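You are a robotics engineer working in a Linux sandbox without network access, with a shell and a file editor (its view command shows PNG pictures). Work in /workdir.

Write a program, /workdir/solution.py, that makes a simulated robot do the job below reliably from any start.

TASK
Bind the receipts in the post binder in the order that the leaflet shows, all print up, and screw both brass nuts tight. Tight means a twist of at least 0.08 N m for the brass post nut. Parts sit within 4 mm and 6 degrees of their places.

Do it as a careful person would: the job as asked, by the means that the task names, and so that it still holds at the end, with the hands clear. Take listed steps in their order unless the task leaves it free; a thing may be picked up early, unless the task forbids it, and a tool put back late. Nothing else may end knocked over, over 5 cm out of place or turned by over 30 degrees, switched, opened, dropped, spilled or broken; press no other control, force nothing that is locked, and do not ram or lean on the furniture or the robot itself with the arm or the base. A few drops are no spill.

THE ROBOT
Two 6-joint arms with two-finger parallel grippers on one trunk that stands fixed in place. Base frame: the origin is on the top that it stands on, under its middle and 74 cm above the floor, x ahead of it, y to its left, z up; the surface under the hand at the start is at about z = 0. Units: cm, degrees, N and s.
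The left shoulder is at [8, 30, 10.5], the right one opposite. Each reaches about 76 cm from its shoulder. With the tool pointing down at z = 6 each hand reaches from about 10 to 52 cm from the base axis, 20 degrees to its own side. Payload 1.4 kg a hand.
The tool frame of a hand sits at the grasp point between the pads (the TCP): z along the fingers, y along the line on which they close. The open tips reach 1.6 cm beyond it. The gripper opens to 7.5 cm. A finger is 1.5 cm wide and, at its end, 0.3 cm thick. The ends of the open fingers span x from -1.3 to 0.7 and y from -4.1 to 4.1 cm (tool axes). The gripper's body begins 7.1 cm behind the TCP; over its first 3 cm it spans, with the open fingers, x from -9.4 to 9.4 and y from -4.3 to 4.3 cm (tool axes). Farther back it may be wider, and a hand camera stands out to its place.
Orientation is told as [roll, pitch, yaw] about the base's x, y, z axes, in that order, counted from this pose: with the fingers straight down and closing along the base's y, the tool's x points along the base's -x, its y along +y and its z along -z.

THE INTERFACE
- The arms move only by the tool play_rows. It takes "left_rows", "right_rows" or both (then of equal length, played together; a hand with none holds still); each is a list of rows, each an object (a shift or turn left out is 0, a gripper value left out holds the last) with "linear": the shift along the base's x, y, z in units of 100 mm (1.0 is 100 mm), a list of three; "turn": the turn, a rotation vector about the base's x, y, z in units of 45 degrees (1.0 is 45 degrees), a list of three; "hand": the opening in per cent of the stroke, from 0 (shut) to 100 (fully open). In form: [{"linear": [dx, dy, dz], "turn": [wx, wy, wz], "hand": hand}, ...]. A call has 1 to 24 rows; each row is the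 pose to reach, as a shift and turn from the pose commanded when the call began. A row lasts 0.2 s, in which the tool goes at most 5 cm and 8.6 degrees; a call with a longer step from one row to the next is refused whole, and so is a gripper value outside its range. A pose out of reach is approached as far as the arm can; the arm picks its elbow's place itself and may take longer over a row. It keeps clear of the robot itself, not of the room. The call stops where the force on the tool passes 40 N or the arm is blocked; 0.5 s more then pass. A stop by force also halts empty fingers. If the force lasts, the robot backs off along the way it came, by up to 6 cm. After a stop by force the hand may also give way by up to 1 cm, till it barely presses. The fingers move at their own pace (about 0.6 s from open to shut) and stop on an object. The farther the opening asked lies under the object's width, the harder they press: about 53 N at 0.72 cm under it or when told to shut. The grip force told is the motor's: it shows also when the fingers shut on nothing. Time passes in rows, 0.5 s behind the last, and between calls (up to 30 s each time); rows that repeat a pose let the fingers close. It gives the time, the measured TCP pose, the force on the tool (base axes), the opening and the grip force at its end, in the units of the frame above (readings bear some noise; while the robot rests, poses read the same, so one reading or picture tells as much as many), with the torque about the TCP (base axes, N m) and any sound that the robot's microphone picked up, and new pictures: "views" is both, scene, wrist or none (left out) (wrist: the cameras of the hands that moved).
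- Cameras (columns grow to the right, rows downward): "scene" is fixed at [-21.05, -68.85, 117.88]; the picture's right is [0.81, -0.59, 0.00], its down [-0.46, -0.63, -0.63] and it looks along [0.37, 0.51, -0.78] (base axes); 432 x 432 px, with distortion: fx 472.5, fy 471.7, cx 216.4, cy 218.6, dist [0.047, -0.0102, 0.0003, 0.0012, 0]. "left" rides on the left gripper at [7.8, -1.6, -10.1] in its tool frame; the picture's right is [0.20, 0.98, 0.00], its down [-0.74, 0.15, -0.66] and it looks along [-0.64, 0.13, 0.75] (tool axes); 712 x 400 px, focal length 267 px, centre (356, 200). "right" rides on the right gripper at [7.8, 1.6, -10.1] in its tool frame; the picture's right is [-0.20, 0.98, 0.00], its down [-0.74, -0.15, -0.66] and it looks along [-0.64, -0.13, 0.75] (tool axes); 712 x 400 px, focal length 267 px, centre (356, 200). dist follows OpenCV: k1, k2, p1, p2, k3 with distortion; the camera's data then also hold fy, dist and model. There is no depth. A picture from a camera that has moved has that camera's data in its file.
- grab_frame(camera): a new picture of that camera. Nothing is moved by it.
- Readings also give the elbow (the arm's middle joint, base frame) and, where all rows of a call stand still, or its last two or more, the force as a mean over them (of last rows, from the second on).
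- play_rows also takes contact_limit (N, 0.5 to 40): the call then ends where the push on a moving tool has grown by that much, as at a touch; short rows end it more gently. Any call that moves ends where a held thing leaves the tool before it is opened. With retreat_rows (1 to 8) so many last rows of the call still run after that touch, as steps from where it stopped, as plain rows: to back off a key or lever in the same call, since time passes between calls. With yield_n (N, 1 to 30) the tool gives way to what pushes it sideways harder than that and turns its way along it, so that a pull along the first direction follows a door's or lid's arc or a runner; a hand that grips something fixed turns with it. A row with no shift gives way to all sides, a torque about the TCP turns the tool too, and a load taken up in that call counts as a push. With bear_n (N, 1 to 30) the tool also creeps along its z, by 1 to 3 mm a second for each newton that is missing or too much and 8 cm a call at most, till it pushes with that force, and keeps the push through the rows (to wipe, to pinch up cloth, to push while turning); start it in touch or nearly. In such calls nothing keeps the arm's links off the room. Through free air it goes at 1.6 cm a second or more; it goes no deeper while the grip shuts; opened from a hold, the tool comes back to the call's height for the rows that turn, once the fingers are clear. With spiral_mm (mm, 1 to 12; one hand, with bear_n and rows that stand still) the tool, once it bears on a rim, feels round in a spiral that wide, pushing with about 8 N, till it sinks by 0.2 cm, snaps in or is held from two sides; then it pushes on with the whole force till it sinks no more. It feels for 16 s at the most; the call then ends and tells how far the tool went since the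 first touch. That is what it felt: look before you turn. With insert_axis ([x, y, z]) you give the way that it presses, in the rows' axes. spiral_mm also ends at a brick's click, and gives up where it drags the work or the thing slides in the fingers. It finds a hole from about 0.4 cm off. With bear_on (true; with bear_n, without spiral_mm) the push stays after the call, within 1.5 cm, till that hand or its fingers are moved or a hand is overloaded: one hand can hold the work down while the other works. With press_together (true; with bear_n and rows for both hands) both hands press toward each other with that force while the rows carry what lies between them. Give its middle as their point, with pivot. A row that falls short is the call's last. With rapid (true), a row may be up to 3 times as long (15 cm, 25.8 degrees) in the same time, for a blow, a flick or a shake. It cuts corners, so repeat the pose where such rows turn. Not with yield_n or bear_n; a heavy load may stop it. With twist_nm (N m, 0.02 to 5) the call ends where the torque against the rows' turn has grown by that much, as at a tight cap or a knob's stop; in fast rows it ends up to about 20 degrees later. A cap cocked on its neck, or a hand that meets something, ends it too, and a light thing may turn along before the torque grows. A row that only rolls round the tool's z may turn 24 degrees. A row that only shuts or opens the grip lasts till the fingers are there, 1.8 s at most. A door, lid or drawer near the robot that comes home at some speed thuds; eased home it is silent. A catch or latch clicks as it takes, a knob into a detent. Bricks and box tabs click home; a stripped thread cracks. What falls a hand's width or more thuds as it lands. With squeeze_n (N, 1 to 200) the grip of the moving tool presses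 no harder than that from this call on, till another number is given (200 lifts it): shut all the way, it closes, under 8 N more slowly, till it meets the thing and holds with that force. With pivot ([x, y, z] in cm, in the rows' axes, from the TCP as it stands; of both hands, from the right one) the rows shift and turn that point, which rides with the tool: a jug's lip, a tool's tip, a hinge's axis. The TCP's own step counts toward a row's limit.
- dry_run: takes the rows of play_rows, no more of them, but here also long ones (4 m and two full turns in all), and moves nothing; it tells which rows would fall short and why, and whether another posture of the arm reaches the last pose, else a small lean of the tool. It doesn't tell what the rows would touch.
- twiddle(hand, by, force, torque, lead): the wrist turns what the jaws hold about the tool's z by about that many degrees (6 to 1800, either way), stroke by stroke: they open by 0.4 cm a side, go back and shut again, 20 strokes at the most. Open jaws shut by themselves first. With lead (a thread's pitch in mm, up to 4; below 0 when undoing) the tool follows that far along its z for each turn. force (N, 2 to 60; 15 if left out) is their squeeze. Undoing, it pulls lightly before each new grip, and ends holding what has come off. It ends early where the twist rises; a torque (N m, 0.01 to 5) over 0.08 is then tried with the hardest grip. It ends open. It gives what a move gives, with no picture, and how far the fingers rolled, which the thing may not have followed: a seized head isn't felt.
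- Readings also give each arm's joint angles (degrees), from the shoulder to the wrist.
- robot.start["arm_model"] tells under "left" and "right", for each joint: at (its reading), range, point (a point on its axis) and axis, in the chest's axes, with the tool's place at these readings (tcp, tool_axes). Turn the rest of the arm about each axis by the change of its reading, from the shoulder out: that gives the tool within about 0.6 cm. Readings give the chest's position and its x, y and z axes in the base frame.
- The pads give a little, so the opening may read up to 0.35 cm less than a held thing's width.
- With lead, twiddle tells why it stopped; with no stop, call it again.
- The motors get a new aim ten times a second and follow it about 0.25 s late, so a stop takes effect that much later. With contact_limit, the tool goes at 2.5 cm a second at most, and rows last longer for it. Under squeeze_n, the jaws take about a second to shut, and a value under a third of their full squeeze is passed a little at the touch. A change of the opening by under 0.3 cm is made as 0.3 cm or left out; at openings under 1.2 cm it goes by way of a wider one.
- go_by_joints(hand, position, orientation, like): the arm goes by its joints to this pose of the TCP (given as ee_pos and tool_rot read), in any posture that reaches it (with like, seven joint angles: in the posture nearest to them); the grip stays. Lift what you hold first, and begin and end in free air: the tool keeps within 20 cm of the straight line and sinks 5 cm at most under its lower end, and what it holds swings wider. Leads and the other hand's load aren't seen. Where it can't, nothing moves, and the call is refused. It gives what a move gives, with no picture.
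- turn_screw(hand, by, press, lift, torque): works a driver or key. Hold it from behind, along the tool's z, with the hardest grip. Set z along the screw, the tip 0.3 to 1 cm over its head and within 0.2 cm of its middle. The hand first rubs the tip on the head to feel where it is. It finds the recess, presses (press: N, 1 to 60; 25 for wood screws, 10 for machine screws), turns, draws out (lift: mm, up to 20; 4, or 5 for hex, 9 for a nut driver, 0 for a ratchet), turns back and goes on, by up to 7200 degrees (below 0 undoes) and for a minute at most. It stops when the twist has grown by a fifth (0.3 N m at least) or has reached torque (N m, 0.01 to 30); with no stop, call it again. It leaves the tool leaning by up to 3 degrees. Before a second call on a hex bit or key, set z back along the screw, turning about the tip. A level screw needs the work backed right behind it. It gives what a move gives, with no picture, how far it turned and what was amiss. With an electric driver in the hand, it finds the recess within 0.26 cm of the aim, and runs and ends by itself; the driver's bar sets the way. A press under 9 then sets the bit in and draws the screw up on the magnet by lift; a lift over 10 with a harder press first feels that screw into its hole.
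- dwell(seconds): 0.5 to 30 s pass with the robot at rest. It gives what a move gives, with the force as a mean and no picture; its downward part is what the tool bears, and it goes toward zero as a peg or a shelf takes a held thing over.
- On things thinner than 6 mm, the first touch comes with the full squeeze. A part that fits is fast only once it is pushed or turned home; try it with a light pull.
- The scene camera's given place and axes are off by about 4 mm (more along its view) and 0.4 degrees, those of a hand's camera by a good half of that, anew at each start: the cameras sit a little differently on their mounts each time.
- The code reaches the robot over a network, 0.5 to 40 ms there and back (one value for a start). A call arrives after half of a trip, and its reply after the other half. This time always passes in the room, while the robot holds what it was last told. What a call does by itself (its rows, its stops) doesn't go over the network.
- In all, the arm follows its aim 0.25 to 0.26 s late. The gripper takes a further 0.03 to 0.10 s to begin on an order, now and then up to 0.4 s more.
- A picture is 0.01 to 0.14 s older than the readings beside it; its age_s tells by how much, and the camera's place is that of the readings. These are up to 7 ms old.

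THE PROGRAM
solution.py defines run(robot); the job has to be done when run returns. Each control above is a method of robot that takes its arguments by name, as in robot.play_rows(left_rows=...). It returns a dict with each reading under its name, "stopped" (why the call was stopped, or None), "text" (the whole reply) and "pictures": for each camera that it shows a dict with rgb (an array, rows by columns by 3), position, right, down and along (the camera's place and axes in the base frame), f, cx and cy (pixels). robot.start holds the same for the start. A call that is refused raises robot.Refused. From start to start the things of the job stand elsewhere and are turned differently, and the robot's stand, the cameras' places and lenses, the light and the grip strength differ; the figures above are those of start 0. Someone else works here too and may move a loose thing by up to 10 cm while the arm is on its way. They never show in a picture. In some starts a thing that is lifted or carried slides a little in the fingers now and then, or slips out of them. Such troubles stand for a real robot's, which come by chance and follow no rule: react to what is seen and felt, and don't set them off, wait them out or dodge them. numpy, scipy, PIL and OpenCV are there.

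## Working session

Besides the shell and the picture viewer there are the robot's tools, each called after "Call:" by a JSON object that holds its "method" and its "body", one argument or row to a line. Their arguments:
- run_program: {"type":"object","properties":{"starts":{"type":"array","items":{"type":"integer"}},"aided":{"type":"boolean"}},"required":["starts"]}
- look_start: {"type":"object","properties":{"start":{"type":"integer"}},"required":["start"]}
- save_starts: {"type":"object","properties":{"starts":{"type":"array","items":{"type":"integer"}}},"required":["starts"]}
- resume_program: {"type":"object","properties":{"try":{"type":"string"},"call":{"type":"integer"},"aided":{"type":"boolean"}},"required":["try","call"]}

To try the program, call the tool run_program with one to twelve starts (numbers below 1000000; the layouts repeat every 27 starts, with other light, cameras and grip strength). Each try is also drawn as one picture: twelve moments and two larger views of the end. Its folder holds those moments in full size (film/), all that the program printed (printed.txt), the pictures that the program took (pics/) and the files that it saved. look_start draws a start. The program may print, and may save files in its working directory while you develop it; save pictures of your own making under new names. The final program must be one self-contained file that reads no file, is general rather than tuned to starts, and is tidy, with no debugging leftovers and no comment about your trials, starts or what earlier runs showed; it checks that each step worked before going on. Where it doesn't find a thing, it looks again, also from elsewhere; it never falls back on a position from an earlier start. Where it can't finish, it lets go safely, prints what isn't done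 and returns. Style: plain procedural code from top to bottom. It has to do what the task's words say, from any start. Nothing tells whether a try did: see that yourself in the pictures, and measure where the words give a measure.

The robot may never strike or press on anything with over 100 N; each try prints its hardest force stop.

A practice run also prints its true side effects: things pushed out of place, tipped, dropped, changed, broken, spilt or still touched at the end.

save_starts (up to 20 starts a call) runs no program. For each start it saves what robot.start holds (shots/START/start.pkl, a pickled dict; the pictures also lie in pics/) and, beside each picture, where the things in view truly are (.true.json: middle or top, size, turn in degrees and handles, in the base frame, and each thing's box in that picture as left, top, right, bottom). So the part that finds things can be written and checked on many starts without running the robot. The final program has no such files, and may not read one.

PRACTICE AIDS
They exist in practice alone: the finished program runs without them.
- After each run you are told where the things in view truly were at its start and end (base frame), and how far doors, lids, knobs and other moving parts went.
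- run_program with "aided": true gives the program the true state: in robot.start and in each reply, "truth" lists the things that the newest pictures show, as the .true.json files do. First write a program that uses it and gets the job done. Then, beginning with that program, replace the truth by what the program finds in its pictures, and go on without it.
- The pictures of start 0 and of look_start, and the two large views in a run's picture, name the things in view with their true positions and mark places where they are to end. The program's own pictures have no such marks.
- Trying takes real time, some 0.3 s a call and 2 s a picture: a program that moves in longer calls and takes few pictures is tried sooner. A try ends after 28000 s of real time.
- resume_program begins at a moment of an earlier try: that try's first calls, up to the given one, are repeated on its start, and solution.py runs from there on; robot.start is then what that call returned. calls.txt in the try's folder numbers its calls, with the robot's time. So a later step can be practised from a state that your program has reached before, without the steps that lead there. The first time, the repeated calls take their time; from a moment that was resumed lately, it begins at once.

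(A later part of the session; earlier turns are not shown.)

```bash
cd /workdir && wc -l src/*.py && cat mk
```

```text
  257 src/a_core.py
  382 src/b_vision.py
  131 src/c_find.py
  301 src/d_plan.py
  553 src/e_task.py
 1624 total
#!/bin/bash
cd /workdir; cat src/[a-e]_*.py dev.py "$@" > solution.py; python3 -m py_compile solution.py
```

```bash
cd /workdir && cat src/a_core.py
```

```text
"""Binds the receipts in the post binder.  Units: cm, degrees, N.  Poses are 4 x 4 matrices."""
import itertools

import cv2
import numpy as np
from scipy.spatial.transform import Rotation

# ---------------------------------------------------------------- the robot

SIDE = {"left": 1, "right": -1}
DOWN = np.diag([-1.0, 1.0, -1.0, 1.0])
LIMITS = np.array([[-148, 173], [-88, 118], [2, 175], [-88, 88], [2, 178], [-118, 118]], float)
LAG = np.array([0.3, 1.0, 1.0, 0.8, 0.85, 0.9])  # how far friction keeps a joint behind its command
SLACK = np.array([0.25, 0.08, 0.08, 0.15, 0.3, 0.2])  # play between a motor and its link
RUN_UP = np.array([1.0, 1.5, 2.0, -2.1, 2.5, 2.0])  # joint steps that together lower the tool about straight
FINGER_END = 1.6
FINGER_MIDDLE = -0.2

arms = {}
room = {}


class Trouble(Exception):
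    """A step did not work."""


# ---------------------------------------------------------------- geometry

def shift(x=0.0, y=0.0, z=0.0):
    pose = np.eye(4)
    pose[:3, 3] = x, y, z
    return pose


def turn(x=0.0, y=0.0, z=0.0):
    pose = np.eye(4)
    pose[:3, :3] = cv2.Rodrigues(np.radians([x, y, z]))[0]
    return pose


def nudge(step):
    return shift(*step[:3]) @ turn(*step[3:])


def turn_of(pose):
    return Rotation.from_matrix(pose[:3, :3]).as_rotvec(degrees=True)


def yaw_of(pose):
    return np.degrees(np.arctan2(pose[1, 0], pose[0, 0]))


def wrap(angle):
    return (angle + 180) % 360 - 180


def inverse(pose):
    return np.linalg.inv(pose)


def carry(pose, points):
    return np.asarray(points) @ pose[:3, :3].T + pose[:3, 3]


def carry_each(poses, points):
    return np.asarray(points) @ poses[..., :3, :3].swapaxes(-1, -2) + poses[..., None, :3, 3]


def apart(first, second):
    """How far two poses are from each other, seen from above."""
    return np.linalg.norm((first - second)[..., :2, 3], axis=-1)


def lying(x, y, z, yaw):
    return shift(x, y, z) @ turn(z=yaw)


def levelled(pose, z):
    return lying(pose[0, 3], pose[1, 3], z, yaw_of(pose))


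def slopes(function, at, step=1e-3):
    """The value of a vector function and its Jacobian."""
    value = function(at)
    return value, np.stack([(function(at + step * unit) - value) / step for unit in np.eye(len(at))], axis=-1)


# ---------------------------------------------------------------- kinematics

def links(hand, q):
    """The frames of the elbow, the wrist's pitch joint and the tool."""
    side = SIDE[hand]
    elbow = shift(6, 30 * side, 10.5) @ turn(z=-side * q[0]) @ shift(x=2) @ turn(y=q[1]) @ shift(z=26.4)
    wrist = elbow @ turn(y=q[2]) @ shift(-6, 0, 24.5) @ turn(y=q[3])
    tool = wrist @ shift(z=7.4) @ turn(x=-side * (q[4] - 90)) @ turn(z=-side * q[5]) @ shift(4.4, 0, 16.63)
    return elbow, wrist, tool


def forward(hand, q):
    return links(hand, q)[2]


def backward(hand, pose):
    """The joint angles for a tool pose, or for each of many.  Where the arm is too short, the elbow's is far past its end."""
    side = SIDE[hand]
    x, y, z = (pose[..., :3, :] @ [-4.4, 0, -16.63, 1] - [6, 30 * side, 10.5]).T
    ahead, left, up = (pose[..., row, :3].T for row in range(3))
    swing = np.arctan2(y, x)
    radial, across = ahead * np.cos(swing) + left * np.sin(swing), left * np.cos(swing) - ahead * np.sin(swing)
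    sideways, pitch = np.arcsin(np.clip(-across[2], -1, 1)), np.arctan2(radial[2], up[2]) % (2 * np.pi)
    out, rise = np.hypot(x, y) - 2 - 7.4 * np.sin(pitch), z - 7.4 * np.cos(pitch)
    upper, lower = 26.4, np.hypot(6, 24.5)
    cosine = (out ** 2 + rise ** 2 - upper ** 2 - lower ** 2) / (2 * upper * lower)
    bend = np.arccos(np.clip(cosine, -1, 1)) - (cosine > 1)
    shoulder = np.arctan2(out, rise) - np.arctan2(lower * np.sin(bend), upper + lower * cosine)
    elbow = bend + np.arctan2(6, 24.5)
    sine, cosine = np.sin(pitch), np.cos(pitch)
    roll = np.arctan2(across[0] * np.cos(sideways) + (radial[0] * sine + up[0] * cosine) * np.sin(sideways), radial[0] * cosine - up[0] * sine)
    return np.degrees([-side * swing, shoulder, elbow, pitch - shoulder - elbow, np.pi / 2 - side * sideways, -side * roll]).T


def tool_pose(hand):
    """Where the tool truly is: its readings with the offsets that the pictures have shown."""
    return forward(hand, arms[hand]["q"] + arms[hand]["offset"])


def joints_for(hand, pose):
    """The joint readings at which the tool is truly at this pose."""
    return backward(hand, pose) - arms[hand]["offset"]


def leeway(q):
    """How many degrees the joints are from their ends, and the elbow from being straight."""
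    return np.minimum(np.minimum(q - LIMITS[:, 0], LIMITS[:, 1] - q).min(axis=-1), (q[..., 2] - 22) / 3)


# ---------------------------------------------------------------- moving

def read_pose(reply, hand):
    pose = shift(*reply[hand + "_ee_pos"])
    pose[:3, :3] = Rotation.from_euler("xyz", reply[hand + "_tool_rot"], degrees=True).as_matrix()
    return pose @ DOWN


def take_readings(reply):
    for hand, arm in arms.items():
        arm["q"] = backward(hand, read_pose(reply, hand))
        arm["width"], arm["twist"] = reply[hand + "_gripper_width"], reply[hand + "_torque"][2]


def start_arms(robot):
    room["robot"] = robot
    for hand, side in SIDE.items():
        mount = shift(7.81, -1.61 * side, -10.09)
        mount[:3, :3] = [[0.2030 * side, -0.7386, -0.6428], [0.9792, 0.1531 * side, 0.1332 * side], [0, -0.6565, 0.7543]]
        arms[hand] = dict(aim=read_pose(robot.start, hand), bias=np.zeros(6), offset=np.zeros(6),
                          doubt=np.eye(6) * 2.0 ** 2, mount=mount, holds=None)
    take_readings(robot.start)
    for arm in arms.values():
        arm["seen_at"] = arm["q"]


def play(hand, commands, opening=None, **options):
    """Sends the joint commands as rows.  False if they were cut short."""
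    arm = arms[hand]
    aims = [arm["aim"]]
    for command in commands:
        first, last = aims[-1], forward(hand, np.clip(command, LIMITS[:, 0] + 0.7, LIMITS[:, 1] - 0.7))
        way, rotation = last[:3, 3] - first[:3, 3], turn_of(last @ inverse(first))
        count = int(max(np.linalg.norm(way) / 4.9, np.linalg.norm(rotation) / 8.4)) + 1
        for part in np.arange(1, count + 1) / count:
            aims.append(turn(*rotation * part) @ first)
            aims[-1][:3, 3] = first[:3, 3] + way * part
    for begin in range(1, len(aims), 24):
        rows = []
        for aim in aims[begin:begin + 24]:
            rows.append({"linear": ((aim - arm["aim"])[:3, 3] / 10).tolist(),
                         "turn": (turn_of(aim @ inverse(arm["aim"])) / 45).tolist()})
            if opening is not None:
                rows[-1]["hand"] = float(np.clip(opening / 7.5 * 100, 0, 100))
        reply = room["robot"].play_rows(**{hand + "_rows": rows}, **options)
        take_readings(reply)
        arm["aim"] = aims[begin:begin + 24][-1]
        if reply["stopped"] or "out of reach" in reply["text"]:
            arm["aim"] = read_pose(reply, hand)
            return False
    return True


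def follow(hand, path, opening=None, **options):
    """Moves through joint readings, with each joint's command ahead by what its friction takes."""
    arm = arms[hand]
    last, push, commands = arm["q"], np.zeros(6), []
    for q in path:
        moves = np.abs(q - last) > 0.12
        push, last = np.where(moves, np.sign(q - last), push), np.where(moves, q, last)
        commands.append(q + arm["bias"] + push * LAG)
    return play(hand, commands + commands[-1:], opening, **options)


def joint_line(hand, first, last):
    """Steps from one set of joint angles to another, slow at both ends."""
    a, b = forward(hand, first), forward(hand, last)
    size = max(np.linalg.norm((a - b)[:3, 3]) / 3.0, np.abs(last - first).max() / 5.5)
    count = int(size + min(size, 1.0)) + 1
    parts = np.arange(1, count + 1) / count
    return [first + (last - first) * part for part in (parts + parts ** 2 * (3 - 2 * parts)) / 2]


def reach(hand, pose):
    q = joints_for(hand, pose)
    if leeway(q) < -2:
        raise Trouble("a pose is out of reach")
    return q


def slide(hand, pose, opening=None, step=1.5):
    """Takes the tool straight to a pose near by."""
    first = tool_pose(hand)
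    way, rotation = pose[:3, 3] - first[:3, 3], turn_of(pose @ inverse(first))
    count = int(max(np.linalg.norm(way), np.linalg.norm(rotation) / 3) / step) + 1
    path = []
    for part in np.arange(1, count + 1) / count:
        between = turn(*rotation * part) @ first
        between[:3, 3] = first[:3, 3] + way * part
        path.append(reach(hand, between))
    if not follow(hand, path, opening):
        raise Trouble("a move was stopped")


def approach(hand, q, opening=None, learn=0.5):
    """Comes down on these joint readings with every joint going the same way as always, which takes up its play."""
    arm = arms[hand]
    lag = np.sign(RUN_UP) * LAG
    run_up = [q - RUN_UP - lag] * 3 + [q + lag - RUN_UP * left for left in (1, 0.65, 0.35, 0.15, 0, 0, 0)]
    if not play(hand, [command + arm["bias"] for command in run_up], opening):
        raise Trouble("a move was stopped")
    arm["bias"] = np.clip(arm["bias"] + learn * (q - arm["q"]), -1.5, 1.5)


def shoulder_turn(hand, q, depth):
    """The turn of the shoulder alone that lowers the tool by so much."""
    unit = np.eye(6)[1]
    return unit * depth / (forward(hand, q) - forward(hand, q + unit))[2, 3]


def dip(hand, depth):
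    """Lowers the tool by the shoulder alone, so that the other joints stay where friction holds them."""
    arm = arms[hand]
    change = shoulder_turn(hand, arm["q"], depth)
    change += np.sign(change) * LAG
    if not play(hand, [arm["q"] + arm["bias"] + change * part for part in (0.2, 0.4, 0.6, 0.8, 1, 1)]):
        raise Trouble("a move was stopped")


def set_fingers(hand, opening, squeeze=200):
    play(hand, [backward(hand, arms[hand]["aim"])], opening, squeeze_n=squeeze)
```

```bash
cd /workdir && cat src/b_vision.py
```

```text
# ---------------------------------------------------------------- the things

ORDER = ["green", "orange", "blue", "red", "yellow"]  # from the bottom up, each card under its bundle
REST_TOP = 1.3
POST_TOP = 8.3
POSTS = np.array([[-4.0, 1.7, 0.0], [4.0, 1.7, 0.0]])

# A thing's frame lies on its top face, midway between its holes, with x along it.
# Depth is how far the fingertips reach below that face; spins are the turns that leave the thing alike.
SHAPES = {
    "board": dict(size=(15.6, 6.8, 0.7), colour="maroon", holes=[], middle=0.7),
    "bundle": dict(size=(13.0, 5.6, 0.9), colour="paper", holes=POSTS, depth=0.7),
    "cover": dict(size=(13.6, 5.6, 0.5), colour="maroon", holes=POSTS, depth=0.55, label=(8.0, 2.2, -1.0)),
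    "strip": dict(size=(11.0, 1.6, 0.5), colour="steel", holes=POSTS * [1, 0, 0], depth=0.65, spins=(0, 180)),
    "nut": dict(size=(2.2, 2.2, 1.3), colour="brass", holes=[], depth=0.75, side=0.8, spins=range(0, 360, 20)),
}
for number, colour in enumerate(ORDER):
    SHAPES[colour + " card"] = dict(size=(13.0, 5.6, 0.2), colour=colour, holes=POSTS, depth=0.55, tab=2.2 - 1.1 * number)
for shape in SHAPES.values():
    shape.setdefault("middle", 0.0)
    shape.setdefault("spins", (0,))

# Colours as log(red / green), log(blue / green): the full shade first, then those that it takes on in glare.
WOOD = np.array([0.23, -0.24])
HUES = dict(paper=[(0.02, -0.03)], red=[(0.92, -0.05), (0.7, -0.03)], orange=[(0.56, -0.66), (0.34, -0.48)],
            yellow=[(0.15, -0.92), (0.04, -0.52), (0.02, -0.3)], green=[(-0.6, -0.58)], blue=[(-0.3, 0.6), (-0.18, 0.38)],
            maroon=[(0.4, 0.04)])
METALS = dict(steel=[(0.01, -0.02)], brass=[(0.25, -0.85)])
# Which edges to seek, at first and at last, on things whose sides may or may not look like their faces.
EDGE_STYLES = dict(maroon=[("body", "body"), ("face", "both")], steel=[("body", "body"), ("face", "body")],
                   paper=[("face", "both"), ("body", "both")], brass=[("face", "both"), ("body", "both")])

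# The outlines of the two fingers in the right hand's picture, shut and open.
FINGER_OUTLINES = np.array([
    [[(349, 163), (355, 180), (366, 317), (486, 313), (503, 350), (503, 400), (263, 400), (263, 354), (284, 283)],
     [(277, 175), (288, 193), (298, 327), (342, 327), (355, 360), (355, 400), (139, 400), (139, 364), (178, 293)]],
    [[(356, 163), (369, 200), (432, 282), (438, 312), (440, 366), (440, 400), (380, 400), (379, 340), (356, 175)],
     [(431, 148), (463, 182), (577, 265), (598, 293), (548, 366), (555, 400), (466, 400), (464, 340), (428, 160)]]])
# The ends of straight stretches of the open fingers' edges, in the frame of the right hand's camera.
FINGER_EDGES = np.array([
    [(-3.58, -0.63, 14.85), (-2.94, 4.45, 13.83)], [(-3.99, 0.45, 10.57), (-3.9, -1.12, 13.16)], [(-4.76, 2.33, 7.78), (-4.09, 0.67, 10.22)],
    [(4.28, 3.69, 11.65), (3.77, -1.9, 13.81)], [(3.67, -2.42, 12.32), (3.78, -0.82, 9.61)], [(3.9, -0.5, 8.98), (4.64, 1.01, 6.34)]])


# ---------------------------------------------------------------- seeing

def clear_of_fingers(hand, width):
    covered = np.zeros((400, 712), np.uint8)
    for shut, wide in FINGER_OUTLINES:
        cv2.fillPoly(covered, [np.int32(shut + (wide - shut) * width / 7.5)], 1)
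    cv2.fillPoly(covered, [np.int32([(195, 374), (500, 349), (520, 400), (195, 400)])], 1)
    covered = cv2.dilate(covered, cv2.getStructuringElement(cv2.MORPH_ELLIPSE, (15, 15)))
    covered[:3] = covered[-3:] = covered[:, :3] = covered[:, -3:] = 1
    return np.float32(1 - (covered if hand == "right" else covered[:, ::-1]))


def make_view(hand, picture):
    arm = arms[hand]
    smooth = cv2.GaussianBlur(np.float32(picture["rgb"]), (0, 0), 0.6)
    logs = np.log(smooth + 10)
    hue = logs[..., [0, 2]] - logs[..., [1]]
    overexposed = np.clip((smooth[..., 0] - 243) / 8, 0, 1) * np.clip((0.8 - smooth[..., 2] / smooth[..., 0]) / 0.1, 0, 1)
    hue[..., 0] += overexposed * np.clip((245 - smooth[..., 1]) / 150, 0, 0.25)
    wooden = np.linalg.norm(hue - WOOD, axis=2)[::8, ::8] < 0.15
    if wooden.mean() > 0.1:
        hue -= np.float32(np.median(hue[::8, ::8][wooden], axis=0) - WOOD)
    wooden = np.float32(wooden) + 1e-3
    wood_light = cv2.GaussianBlur(logs[::8, ::8, 2] * wooden, (0, 0), 7) / cv2.GaussianBlur(wooden, (0, 0), 7)
    return dict(hand=hand, rgb=smooth, hue=hue, light=logs[..., 2] - cv2.resize(wood_light, (712, 400)),
                clear=clear_of_fingers(hand, arm["width"]), q=arm["q"], pose=tool_pose(hand) @ arm["mount"],
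                focal=picture["f"], centre=np.array([picture["cx"], picture["cy"]]))


def look(hand):
    arm = arms[hand]
    travel = np.abs(arm["q"] - arm["seen_at"]).max()
    arm["doubt"] = arm["doubt"] + np.eye(6) * (0.007 * travel) ** 2
    arm["seen_at"] = arm["q"]
    return make_view(hand, room["robot"].grab_frame(camera=hand)["pictures"][hand])


def pixels(view, points):
    local = carry(inverse(view["pose"]), points)
    return local[..., :2] / np.maximum(local[..., 2:], 1e-3) * view["focal"] + view["centre"]


def sample(image, at):
    grid = np.float32(np.clip(at, -9, 999)).reshape(-1, at.shape[-2], 2)
    values = cv2.remap(image, grid, None, cv2.INTER_LINEAR)
    return values.reshape(at.shape[:-1] + image.shape[2:])


def likeness(view, colour):
    """For each pixel, from 0 to 1, how much more it looks like this colour than like the table."""
    if colour not in view:
        tint, likes = view["hue"] - WOOD, []
        for axis in {**HUES, **METALS}[colour] - WOOD:
            along, across = tint @ axis / (axis @ axis), np.abs(tint @ [axis[1], -axis[0]]) / (axis @ axis)
            likes.append(np.clip(1.3 * along, 0, 1) * np.clip(2 - 2.5 * across / np.maximum(along, 0.6), 0, 1))
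        if colour == "paper":
            likes[0] *= np.clip(view["light"] / 0.4 + 0.2, 0, 1)
        glare = np.clip((view["light"] + tint @ [1, -1]) / 0.2 - 0.5, 0, 1)
        view[colour] = np.float32(np.maximum(likes[0], glare * np.max(likes, axis=0)))
    return view[colour]


def masks_of(shape, yaw, cell):
    """Templates of a thing's face and of the margin round it, seen from above."""
    length, width, _ = shape["size"]
    count = int(np.hypot(length + 2, width + 2) / 2 / cell)
    steps = np.arange(-count, count + 1) * cell
    x, y = carry(turn(z=-yaw), np.dstack([*np.meshgrid(steps, steps), np.zeros((len(steps),) * 2)])).T[:2]
    x, y = x.T, y.T
    outside = np.maximum(np.abs(x) - length / 2, np.abs(y) - width / 2)
    if shape["colour"] == "brass":
        outside = np.hypot(x, y) - length / 2
    face, margin = outside < -0.1, (outside > 0.2) & (outside < 1.1)
    if shape["colour"] == "paper":
        face &= np.abs(x) > 1.8
    return np.float32(face / face.sum()), np.float32(margin / margin.sum())


def candidates(view, shape, top, middle, reach, most=4, cell=0.45):
    """Rough poses at which a thing of this shape may lie with its top at this height, the best first."""
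    steps = np.arange(-reach - 8, reach + 8, cell)
    grid = np.dstack([*np.meshgrid(middle[0] + steps, middle[1] + steps), np.full((len(steps),) * 2, top)])
    at = pixels(view, grid)
    rays = grid - view["pose"][:3, 3]
    seen = sample(view["clear"], at) * (np.linalg.norm(rays[..., :2], axis=2) < -2.3 * rays[..., 2])
    seen = np.float32(seen)
    like = sample(likeness(view, shape["colour"]), at) * seen
    if shape["colour"] == "brass":
        like = np.maximum(like, sample(np.float32(np.clip(view["light"] / 0.3 - 0.7, 0, 1)), at) * seen)
    best, best_yaw = np.zeros_like(like), np.zeros_like(like)
    for yaw in [0] if shape["colour"] == "brass" else range(0, 180, 10):
        face, margin = masks_of(shape, yaw, cell)
        face_seen, margin_seen, on_face, on_margin = (cv2.filter2D(image, -1, mask, borderType=cv2.BORDER_CONSTANT)
                                                      for image in (seen, like) for mask in (face, margin))
        contrast = on_face / (face_seen + 0.01) - 1.3 * on_margin / (margin_seen + 0.01)
        score = contrast * np.clip(face_seen / 0.7, 0, 1)
        best_yaw[score > best] = yaw
        best = np.maximum(best, score)
    best[np.abs(grid[..., :2] - middle[:2]).max(axis=2) > reach] = 0
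    found = []
    while len(found) < most and best.max() > 0.25:
        peak = np.unravel_index(best.argmax(), best.shape)
        found.append(lying(*grid[peak], best_yaw[peak]) @ shift(x=-shape["middle"]))
        best[np.linalg.norm(grid - grid[peak], axis=2) < shape["size"][1] * 0.9] = 0
    return found


def circle(middle, radius, count):
    angles = np.linspace(0, 2 * np.pi, count, endpoint=False)
    outward = np.c_[np.cos(angles), np.sin(angles), np.zeros(count)]
    return middle + radius * outward, outward


def rectangle(length, width):
    """Points along a rectangle's sides, with their outward directions."""
    xs, ys = np.arange(0.4 - length / 2, length / 2 - 0.3, 0.3), np.linspace(0.3 - width / 2, width / 2 - 0.3, int(width / 0.25))
    sides = [(x, sign * width / 2, 0, 0, sign, 0) for sign in (-1, 1) for x in xs]
    ends = [(sign * length / 2, y, 0, sign, 0, 0) for sign in (-1, 1) for y in ys]
    return np.hsplit(np.array(sides + ends), 2)


def outline(shape, eye, edges):
    """Points on a thing's edges, with their outward directions: of its "face", of its whole "body" as seen from eye, or "both"."""
    length, width, height = shape["size"]
    points, outward = circle(np.zeros(3), length / 2, 32) if shape["colour"] == "brass" else rectangle(length, width)
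    under_band = (shape["colour"] == "paper") & (np.abs(points[:, 0]) < 1.9)
    at_tab = (outward[:, 0] > 0) & (np.abs(points[:, 1] - shape.get("tab", 99)) < 0.8)
    points, outward = points[~under_band & ~at_tab] + [shape["middle"], 0, 0], outward[~under_band & ~at_tab]
    faces_eye = ((eye - points) * outward).sum(axis=1) > 0
    lower = points - [0, 0, shape.get("side", height)] * faces_eye[:, None]
    parts = [(lower if edges == "body" else points, outward)]
    if edges == "both":
        distinct = np.linalg.norm(np.cross(points - eye, lower - eye), axis=1) > 0.011 * ((points - eye) ** 2).sum(axis=1)
        parts.append((lower[distinct], outward[distinct]))
    if "label" in shape:
        border, inward = rectangle(*shape["label"][:2])
        parts.append((border + [0, shape["label"][2], 0], -inward))
    return [np.vstack(column) for column in zip(*parts)]


def hole_rims(shape):
    rims = [circle(hole, 0.33, 18) for hole in shape["holes"]]
    return np.vstack([rim[0] for rim in rims]), -np.vstack([rim[1] for rim in rims])


def find_edges(view, pose, points, outward, reach, image, signed):
    """Searches across each edge point for the step in the image: where it is, which way is across, and how strong."""
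    at = pixels(view, carry(pose, points))
    sideways = np.cross(outward, np.where(np.abs(outward[:, 2:]) < 0.5, [0, 0, 1], [1, 0, 0]))
    tangent = pixels(view, carry(pose, points + 0.02 * sideways)) - at
    across = tangent[:, ::-1] * [1, -1] / (np.linalg.norm(tangent, axis=1, keepdims=True) + 1e-9)
    across *= np.sign(((pixels(view, carry(pose, points + 0.02 * outward)) - at) * across).sum(axis=1, keepdims=True))
    window = 5 if signed else 3
    steps = np.arange(-2 * reach - window, 2 * reach + window + 1) / 2
    lines = at[:, None] + steps[None, :, None] * across[:, None]
    along = across[:, None, ::-1] * [1, -1]
    profile = np.atleast_3d(sum(sample(image, lines + k * along) for k in (-1, 0, 1)) / 3)
    sums = np.cumsum(np.pad(profile, ((0, 0), (1, 0), (0, 0))), axis=1)
    k = np.arange(window, len(steps) - window)
    fall = (sums[:, k] - sums[:, k - window] - sums[:, k + window + 1] + sums[:, k + 1]) / window
    response = fall[..., 0] if signed else np.linalg.norm(fall, axis=2)
    peak = (response * (1 - 0.4 * (steps[k] / reach) ** 2)).argmax(axis=1)
    rows, inner = np.arange(len(at)), np.clip(peak, 1, len(k) - 2)
    before, strength, after = response[rows, inner - 1], response[rows, inner], response[rows, inner + 1]
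    offset = steps[k][inner] + 0.25 * np.clip((before - after) / np.minimum(before - 2 * strength + after, -1e-6), -2, 2)
    seen = sample(view["clear"], at[None])[0] > 0.99
    return at + offset[:, None] * across, across, strength * (peak == inner) * seen, seen


def solve(residuals, step, spread, rounds=3, scale=0.5):
    """Robust least squares in pixels, with a prior of this spread on the unknowns.  Gives them and their covariance."""
    prior = np.diag(1 / np.square(spread))
    for _ in range(rounds):
        value, jacobian = slopes(residuals, step)
        weighted = jacobian.T / (1 + (value / scale) ** 2)
        covariance = np.linalg.inv(weighted @ jacobian + prior)
        step = step - covariance @ (weighted @ value + prior @ step)
    return step, covariance


def fit_edges(view, shape, guess, spread, reaches, anchors, rough_edges, fine_edges):
    def misses(trial):
        return np.ravel([pixels(view, carry(guess @ nudge(trial), point)) - at for point, at in anchors])

    step = solve(misses, np.zeros(6), spread, scale=20)[0]
    for number, reach in enumerate([*reaches, 3, 2, 2]):
        rough = number < len(reaches)
        pose = guess @ nudge(step)
        points, outward = outline(shape, carry(inverse(pose), view["pose"][:3, 3]), rough_edges if rough else fine_edges)
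        if rough:
            image, least = view["light"] if shape["colour"] == "paper" else likeness(view, shape["colour"]), 0.25
        else:
            image, least = view["rgb"], 7
            if len(shape["holes"]):
                points, outward = (np.vstack(pair) for pair in zip((points, outward), hole_rims(shape)))
        edges, across, strength, seen = find_edges(view, pose, points, outward, reach, image, rough)
        good = strength > least

        def residuals(trial):
            gaps = ((pixels(view, carry(guess @ nudge(trial), points[good])) - edges[good]) * across[good]).sum(axis=1)
            return np.r_[gaps, np.tile(misses(trial), 6)]

        step, covariance = solve(residuals, step, spread, scale=reach / 4)
    agreeing = (np.abs(residuals(step)[:good.sum()]) < 0.9).sum()
    return dict(pose=guess @ nudge(step), covariance=covariance, agree=agreeing / max(seen.sum(), 1), seen=seen.mean())


def fit(view, shape, guess, spread, reaches=(12, 8, 5), anchors=()):
    """Fits a thing's outline, and any points whose pixels are known.  Gives its pose, how much of it agrees, and how much is in view."""
    styles = EDGE_STYLES.get(shape["colour"], [("body", "body")])
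    return max((fit_edges(view, shape, guess, spread, reaches, anchors, *style) for style in styles), key=lambda found: found["agree"])


def fit_closely(view, shape, guess, spread, slides):
    """A fit that is begun anew at several places along the thing's length, since other edges may lie close to its ends."""
    first = fit(view, shape, guess, spread)
    middle = guess @ levelled(inverse(guess) @ first["pose"], 0)
    fits = [fit(view, shape, start, spread, (4,)) for start in [guess] + [middle @ shift(x=slid) for slid in slides]]
    return max(fits + [first], key=lambda found: found["agree"])


def find_rounds(view, pose, middles, rings, slack):
    """Seeks a round feature, made of rings at given heights, within the slack of each of these points.  Gives those found with their pixels."""
    steps = np.arange(-12, 12.1, 0.25)
    shifts, anchors = np.array([(u, v) for u in steps for v in steps]), []
    for middle in middles:
        at = pixels(view, carry(pose, np.vstack([circle(middle + [0, 0, z], radius, 48)[0] for z, radius in rings])))
        across = circle(np.zeros(3), 1, 360)[1][:, :2]
        border = at[(across @ at.T).argmax(axis=1)]
        lengths = np.cumsum(np.linalg.norm(border - np.roll(border, 1, axis=0), axis=1))
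        even = np.linspace(lengths[0], lengths[-1], 36, endpoint=False)
        border, across = (np.stack([np.interp(even, lengths, column) for column in values.T], axis=1) for values in (border, across))
        inside, outside, beyond = (sample(view["rgb"], shifts[:, None] + border + k * across) for k in (-1.0, 1.0, 2.4))
        contrast = np.tanh(np.linalg.norm(inside - outside, axis=2) / 70) - 0.6 * np.tanh(np.linalg.norm(outside - beyond, axis=2) / 70)
        seen = sample(view["clear"], shifts[:, None] + border)
        score = (contrast * seen).mean(axis=1) / np.maximum(seen.mean(axis=1), 0.6)
        score -= (np.linalg.norm(shifts, axis=1) * np.linalg.norm(carry(pose, middle) - view["pose"][:3, 3]) / view["focal"] / slack) ** 2
        note("stud", "", shifts[score.argmax()], score.max())
        if score.max() > 0.28:
            anchors.append((middle, pixels(view, carry(pose, middle)) + shifts[score.argmax()]))
    return anchors


def spot(view, image, pose, middle, radius):
    """The mean of an image over a disc on a thing's face, or None if that is hidden."""
    points = np.vstack([circle(np.array(middle), radius * part, 8)[0] for part in (0.5, 1)])
    at = pixels(view, carry(pose, points))[None]
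    return sample(image, at)[0].mean(axis=0) if sample(view["clear"], at).min() > 0.99 else None


def hole_contrast(view, pose, holes):
    """How plainly holes show at those of these places that are in view."""
    contrasts = []
    for hole in holes:
        inside = spot(view, view["rgb"], pose, hole, 0.16)
        rim = sample(view["rgb"], pixels(view, carry(pose, circle(hole, 0.62, 12)[0]))[None])[0]
        if inside is not None:
            contrasts.append(np.percentile(np.linalg.norm(np.log((rim + 10) / (inside + 10)), axis=1), 25))
    return np.mean(contrasts) if contrasts else 0.0


def post_contrast(view, binder):
    """How plainly thin lines show where the posts of a board at this pose would be."""
    if "lines" not in view:
        green = np.log(view["rgb"][..., 1] + 10)
        lines = np.maximum(*(cv2.morphologyEx(green, kind, np.ones((19, 19))) for kind in (cv2.MORPH_TOPHAT, cv2.MORPH_BLACKHAT)))
        view["lines"] = cv2.dilate(lines, np.ones((11, 11)))
    at = pixels(view, carry(binder, [post + [0, 0, z] for post in POSTS for z in (4, 5, 6, 7)]))[None]
    contrasts = sample(view["lines"], at)[sample(view["clear"], at) > 0.99]
    return np.percentile(contrasts, 30) if len(contrasts) > 3 else 0.0


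def shows_colour(view, shape, pose, halves=2):
    """Whether so many halves of a thing's face are in view, and none has a wrong colour."""
    length, width, _ = shape["size"]
    choices, colours = {**HUES, None: [WOOD, 0.65 * WOOD]}, []
    for sign in (-1, 1):
        points = [[sign * x * length + shape["middle"], y * width, 0] for x in (0.2, 0.33, 0.39, 0.45) for y in (-0.4, -0.15, 0.1, 0.4)]
        at = pixels(view, carry(pose, points))[None]
        hues = sample(view["hue"], at)[0][sample(view["clear"], at)[0] > 0.99]
        if len(hues) >= 3:
            colours.append(min(choices, key=lambda name: np.linalg.norm(np.median(hues, axis=0) - choices[name], axis=1).min()))
    return len(colours) >= halves and set(colours) == {shape["colour"]}


def band_colour(view, pose):
    """The colour of a bundle's band, or None if it is hidden.  The yellow band may look as pale as the paper."""
    hues = [spot(view, view["hue"], pose, (0, y, 0), 0.6) for y in (-2, -1, 0, 1, 2)]
    hues = [hue for hue in hues if hue is not None]
    if not hues:
        return None
    hue = np.median(hues, axis=0) - HUES["paper"][0]
    if np.linalg.norm(hue) < 0.15:
        return "yellow"
    return max(ORDER, key=lambda colour: max(hue @ shade / np.linalg.norm(shade) for shade in HUES[colour]))


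def learn_mount(hand, picture):
    """Corrects the camera's place on the hand by where the open fingers show in its picture."""
    view = dict(make_view(hand, picture), pose=np.eye(4), clear=np.ones((400, 712), np.float32))
    darkness, mirror, step = -np.log(view["rgb"].max(axis=2) + 10), [-SIDE[hand], 1, 1], np.zeros(6)
    points = np.vstack([np.linspace(first, last, 12) for first, last in FINGER_EDGES]) * mirror
    outward = np.repeat([np.cross(last / last[2] - first / first[2], [0, 0, 1]) for first, last in FINGER_EDGES], 12, axis=0) * mirror
    for reach in (10, 6, 3, 2):
        edges, across, strength, _ = find_edges(view, nudge(step), points, outward, reach, darkness, True)

        def residuals(trial):
            return ((pixels(view, carry(nudge(trial), points)) - edges) * across).sum(axis=1)[strength > 0.15]

        step = solve(residuals, step, [0.15, 0.15, 0.3, 0.2, 0.2, 0.2], scale=reach / 4)[0]
    note("mount", hand, step, (np.abs(residuals(step)) < 0.9).mean())
    arms[hand]["mount"] = arms[hand]["mount"] @ inverse(nudge(step))


def learn_offsets(view, found, top):
    """Corrects the arm's joint offsets by a thing that is known to lie level with its top at this height."""
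    hand = view["hand"]
    arm = arms[hand]
    in_camera = inverse(view["pose"]) @ found["pose"]

    def unevenness(change):
        pose = forward(hand, view["q"] + change[:6]) @ arm["mount"] @ in_camera @ nudge(change[6:])
        return np.array([pose[2, 3] - top, np.degrees(pose[2, 0]), np.degrees(pose[2, 1])])

    error, jacobian = slopes(unevenness, np.r_[arm["offset"], np.zeros(6)])
    by_joint, by_fit = jacobian[:, :6], jacobian[:, 6:]
    noise = by_fit @ found["covariance"] @ by_fit.T + by_joint * SLACK ** 2 @ by_joint.T + np.diag([0.1, 0.3, 0.3]) ** 2
    weight = np.linalg.inv(by_joint @ arm["doubt"] @ by_joint.T + noise)
    if error @ weight @ error > 20:
        return False
    gain = arm["doubt"] @ by_joint.T @ weight
    arm["offset"] = arm["offset"] - gain @ error
    arm["doubt"] = arm["doubt"] - gain @ by_joint @ arm["doubt"]
    view["pose"] = forward(hand, view["q"] + arm["offset"]) @ arm["mount"]
    found["pose"] = view["pose"] @ in_camera
    return True
```

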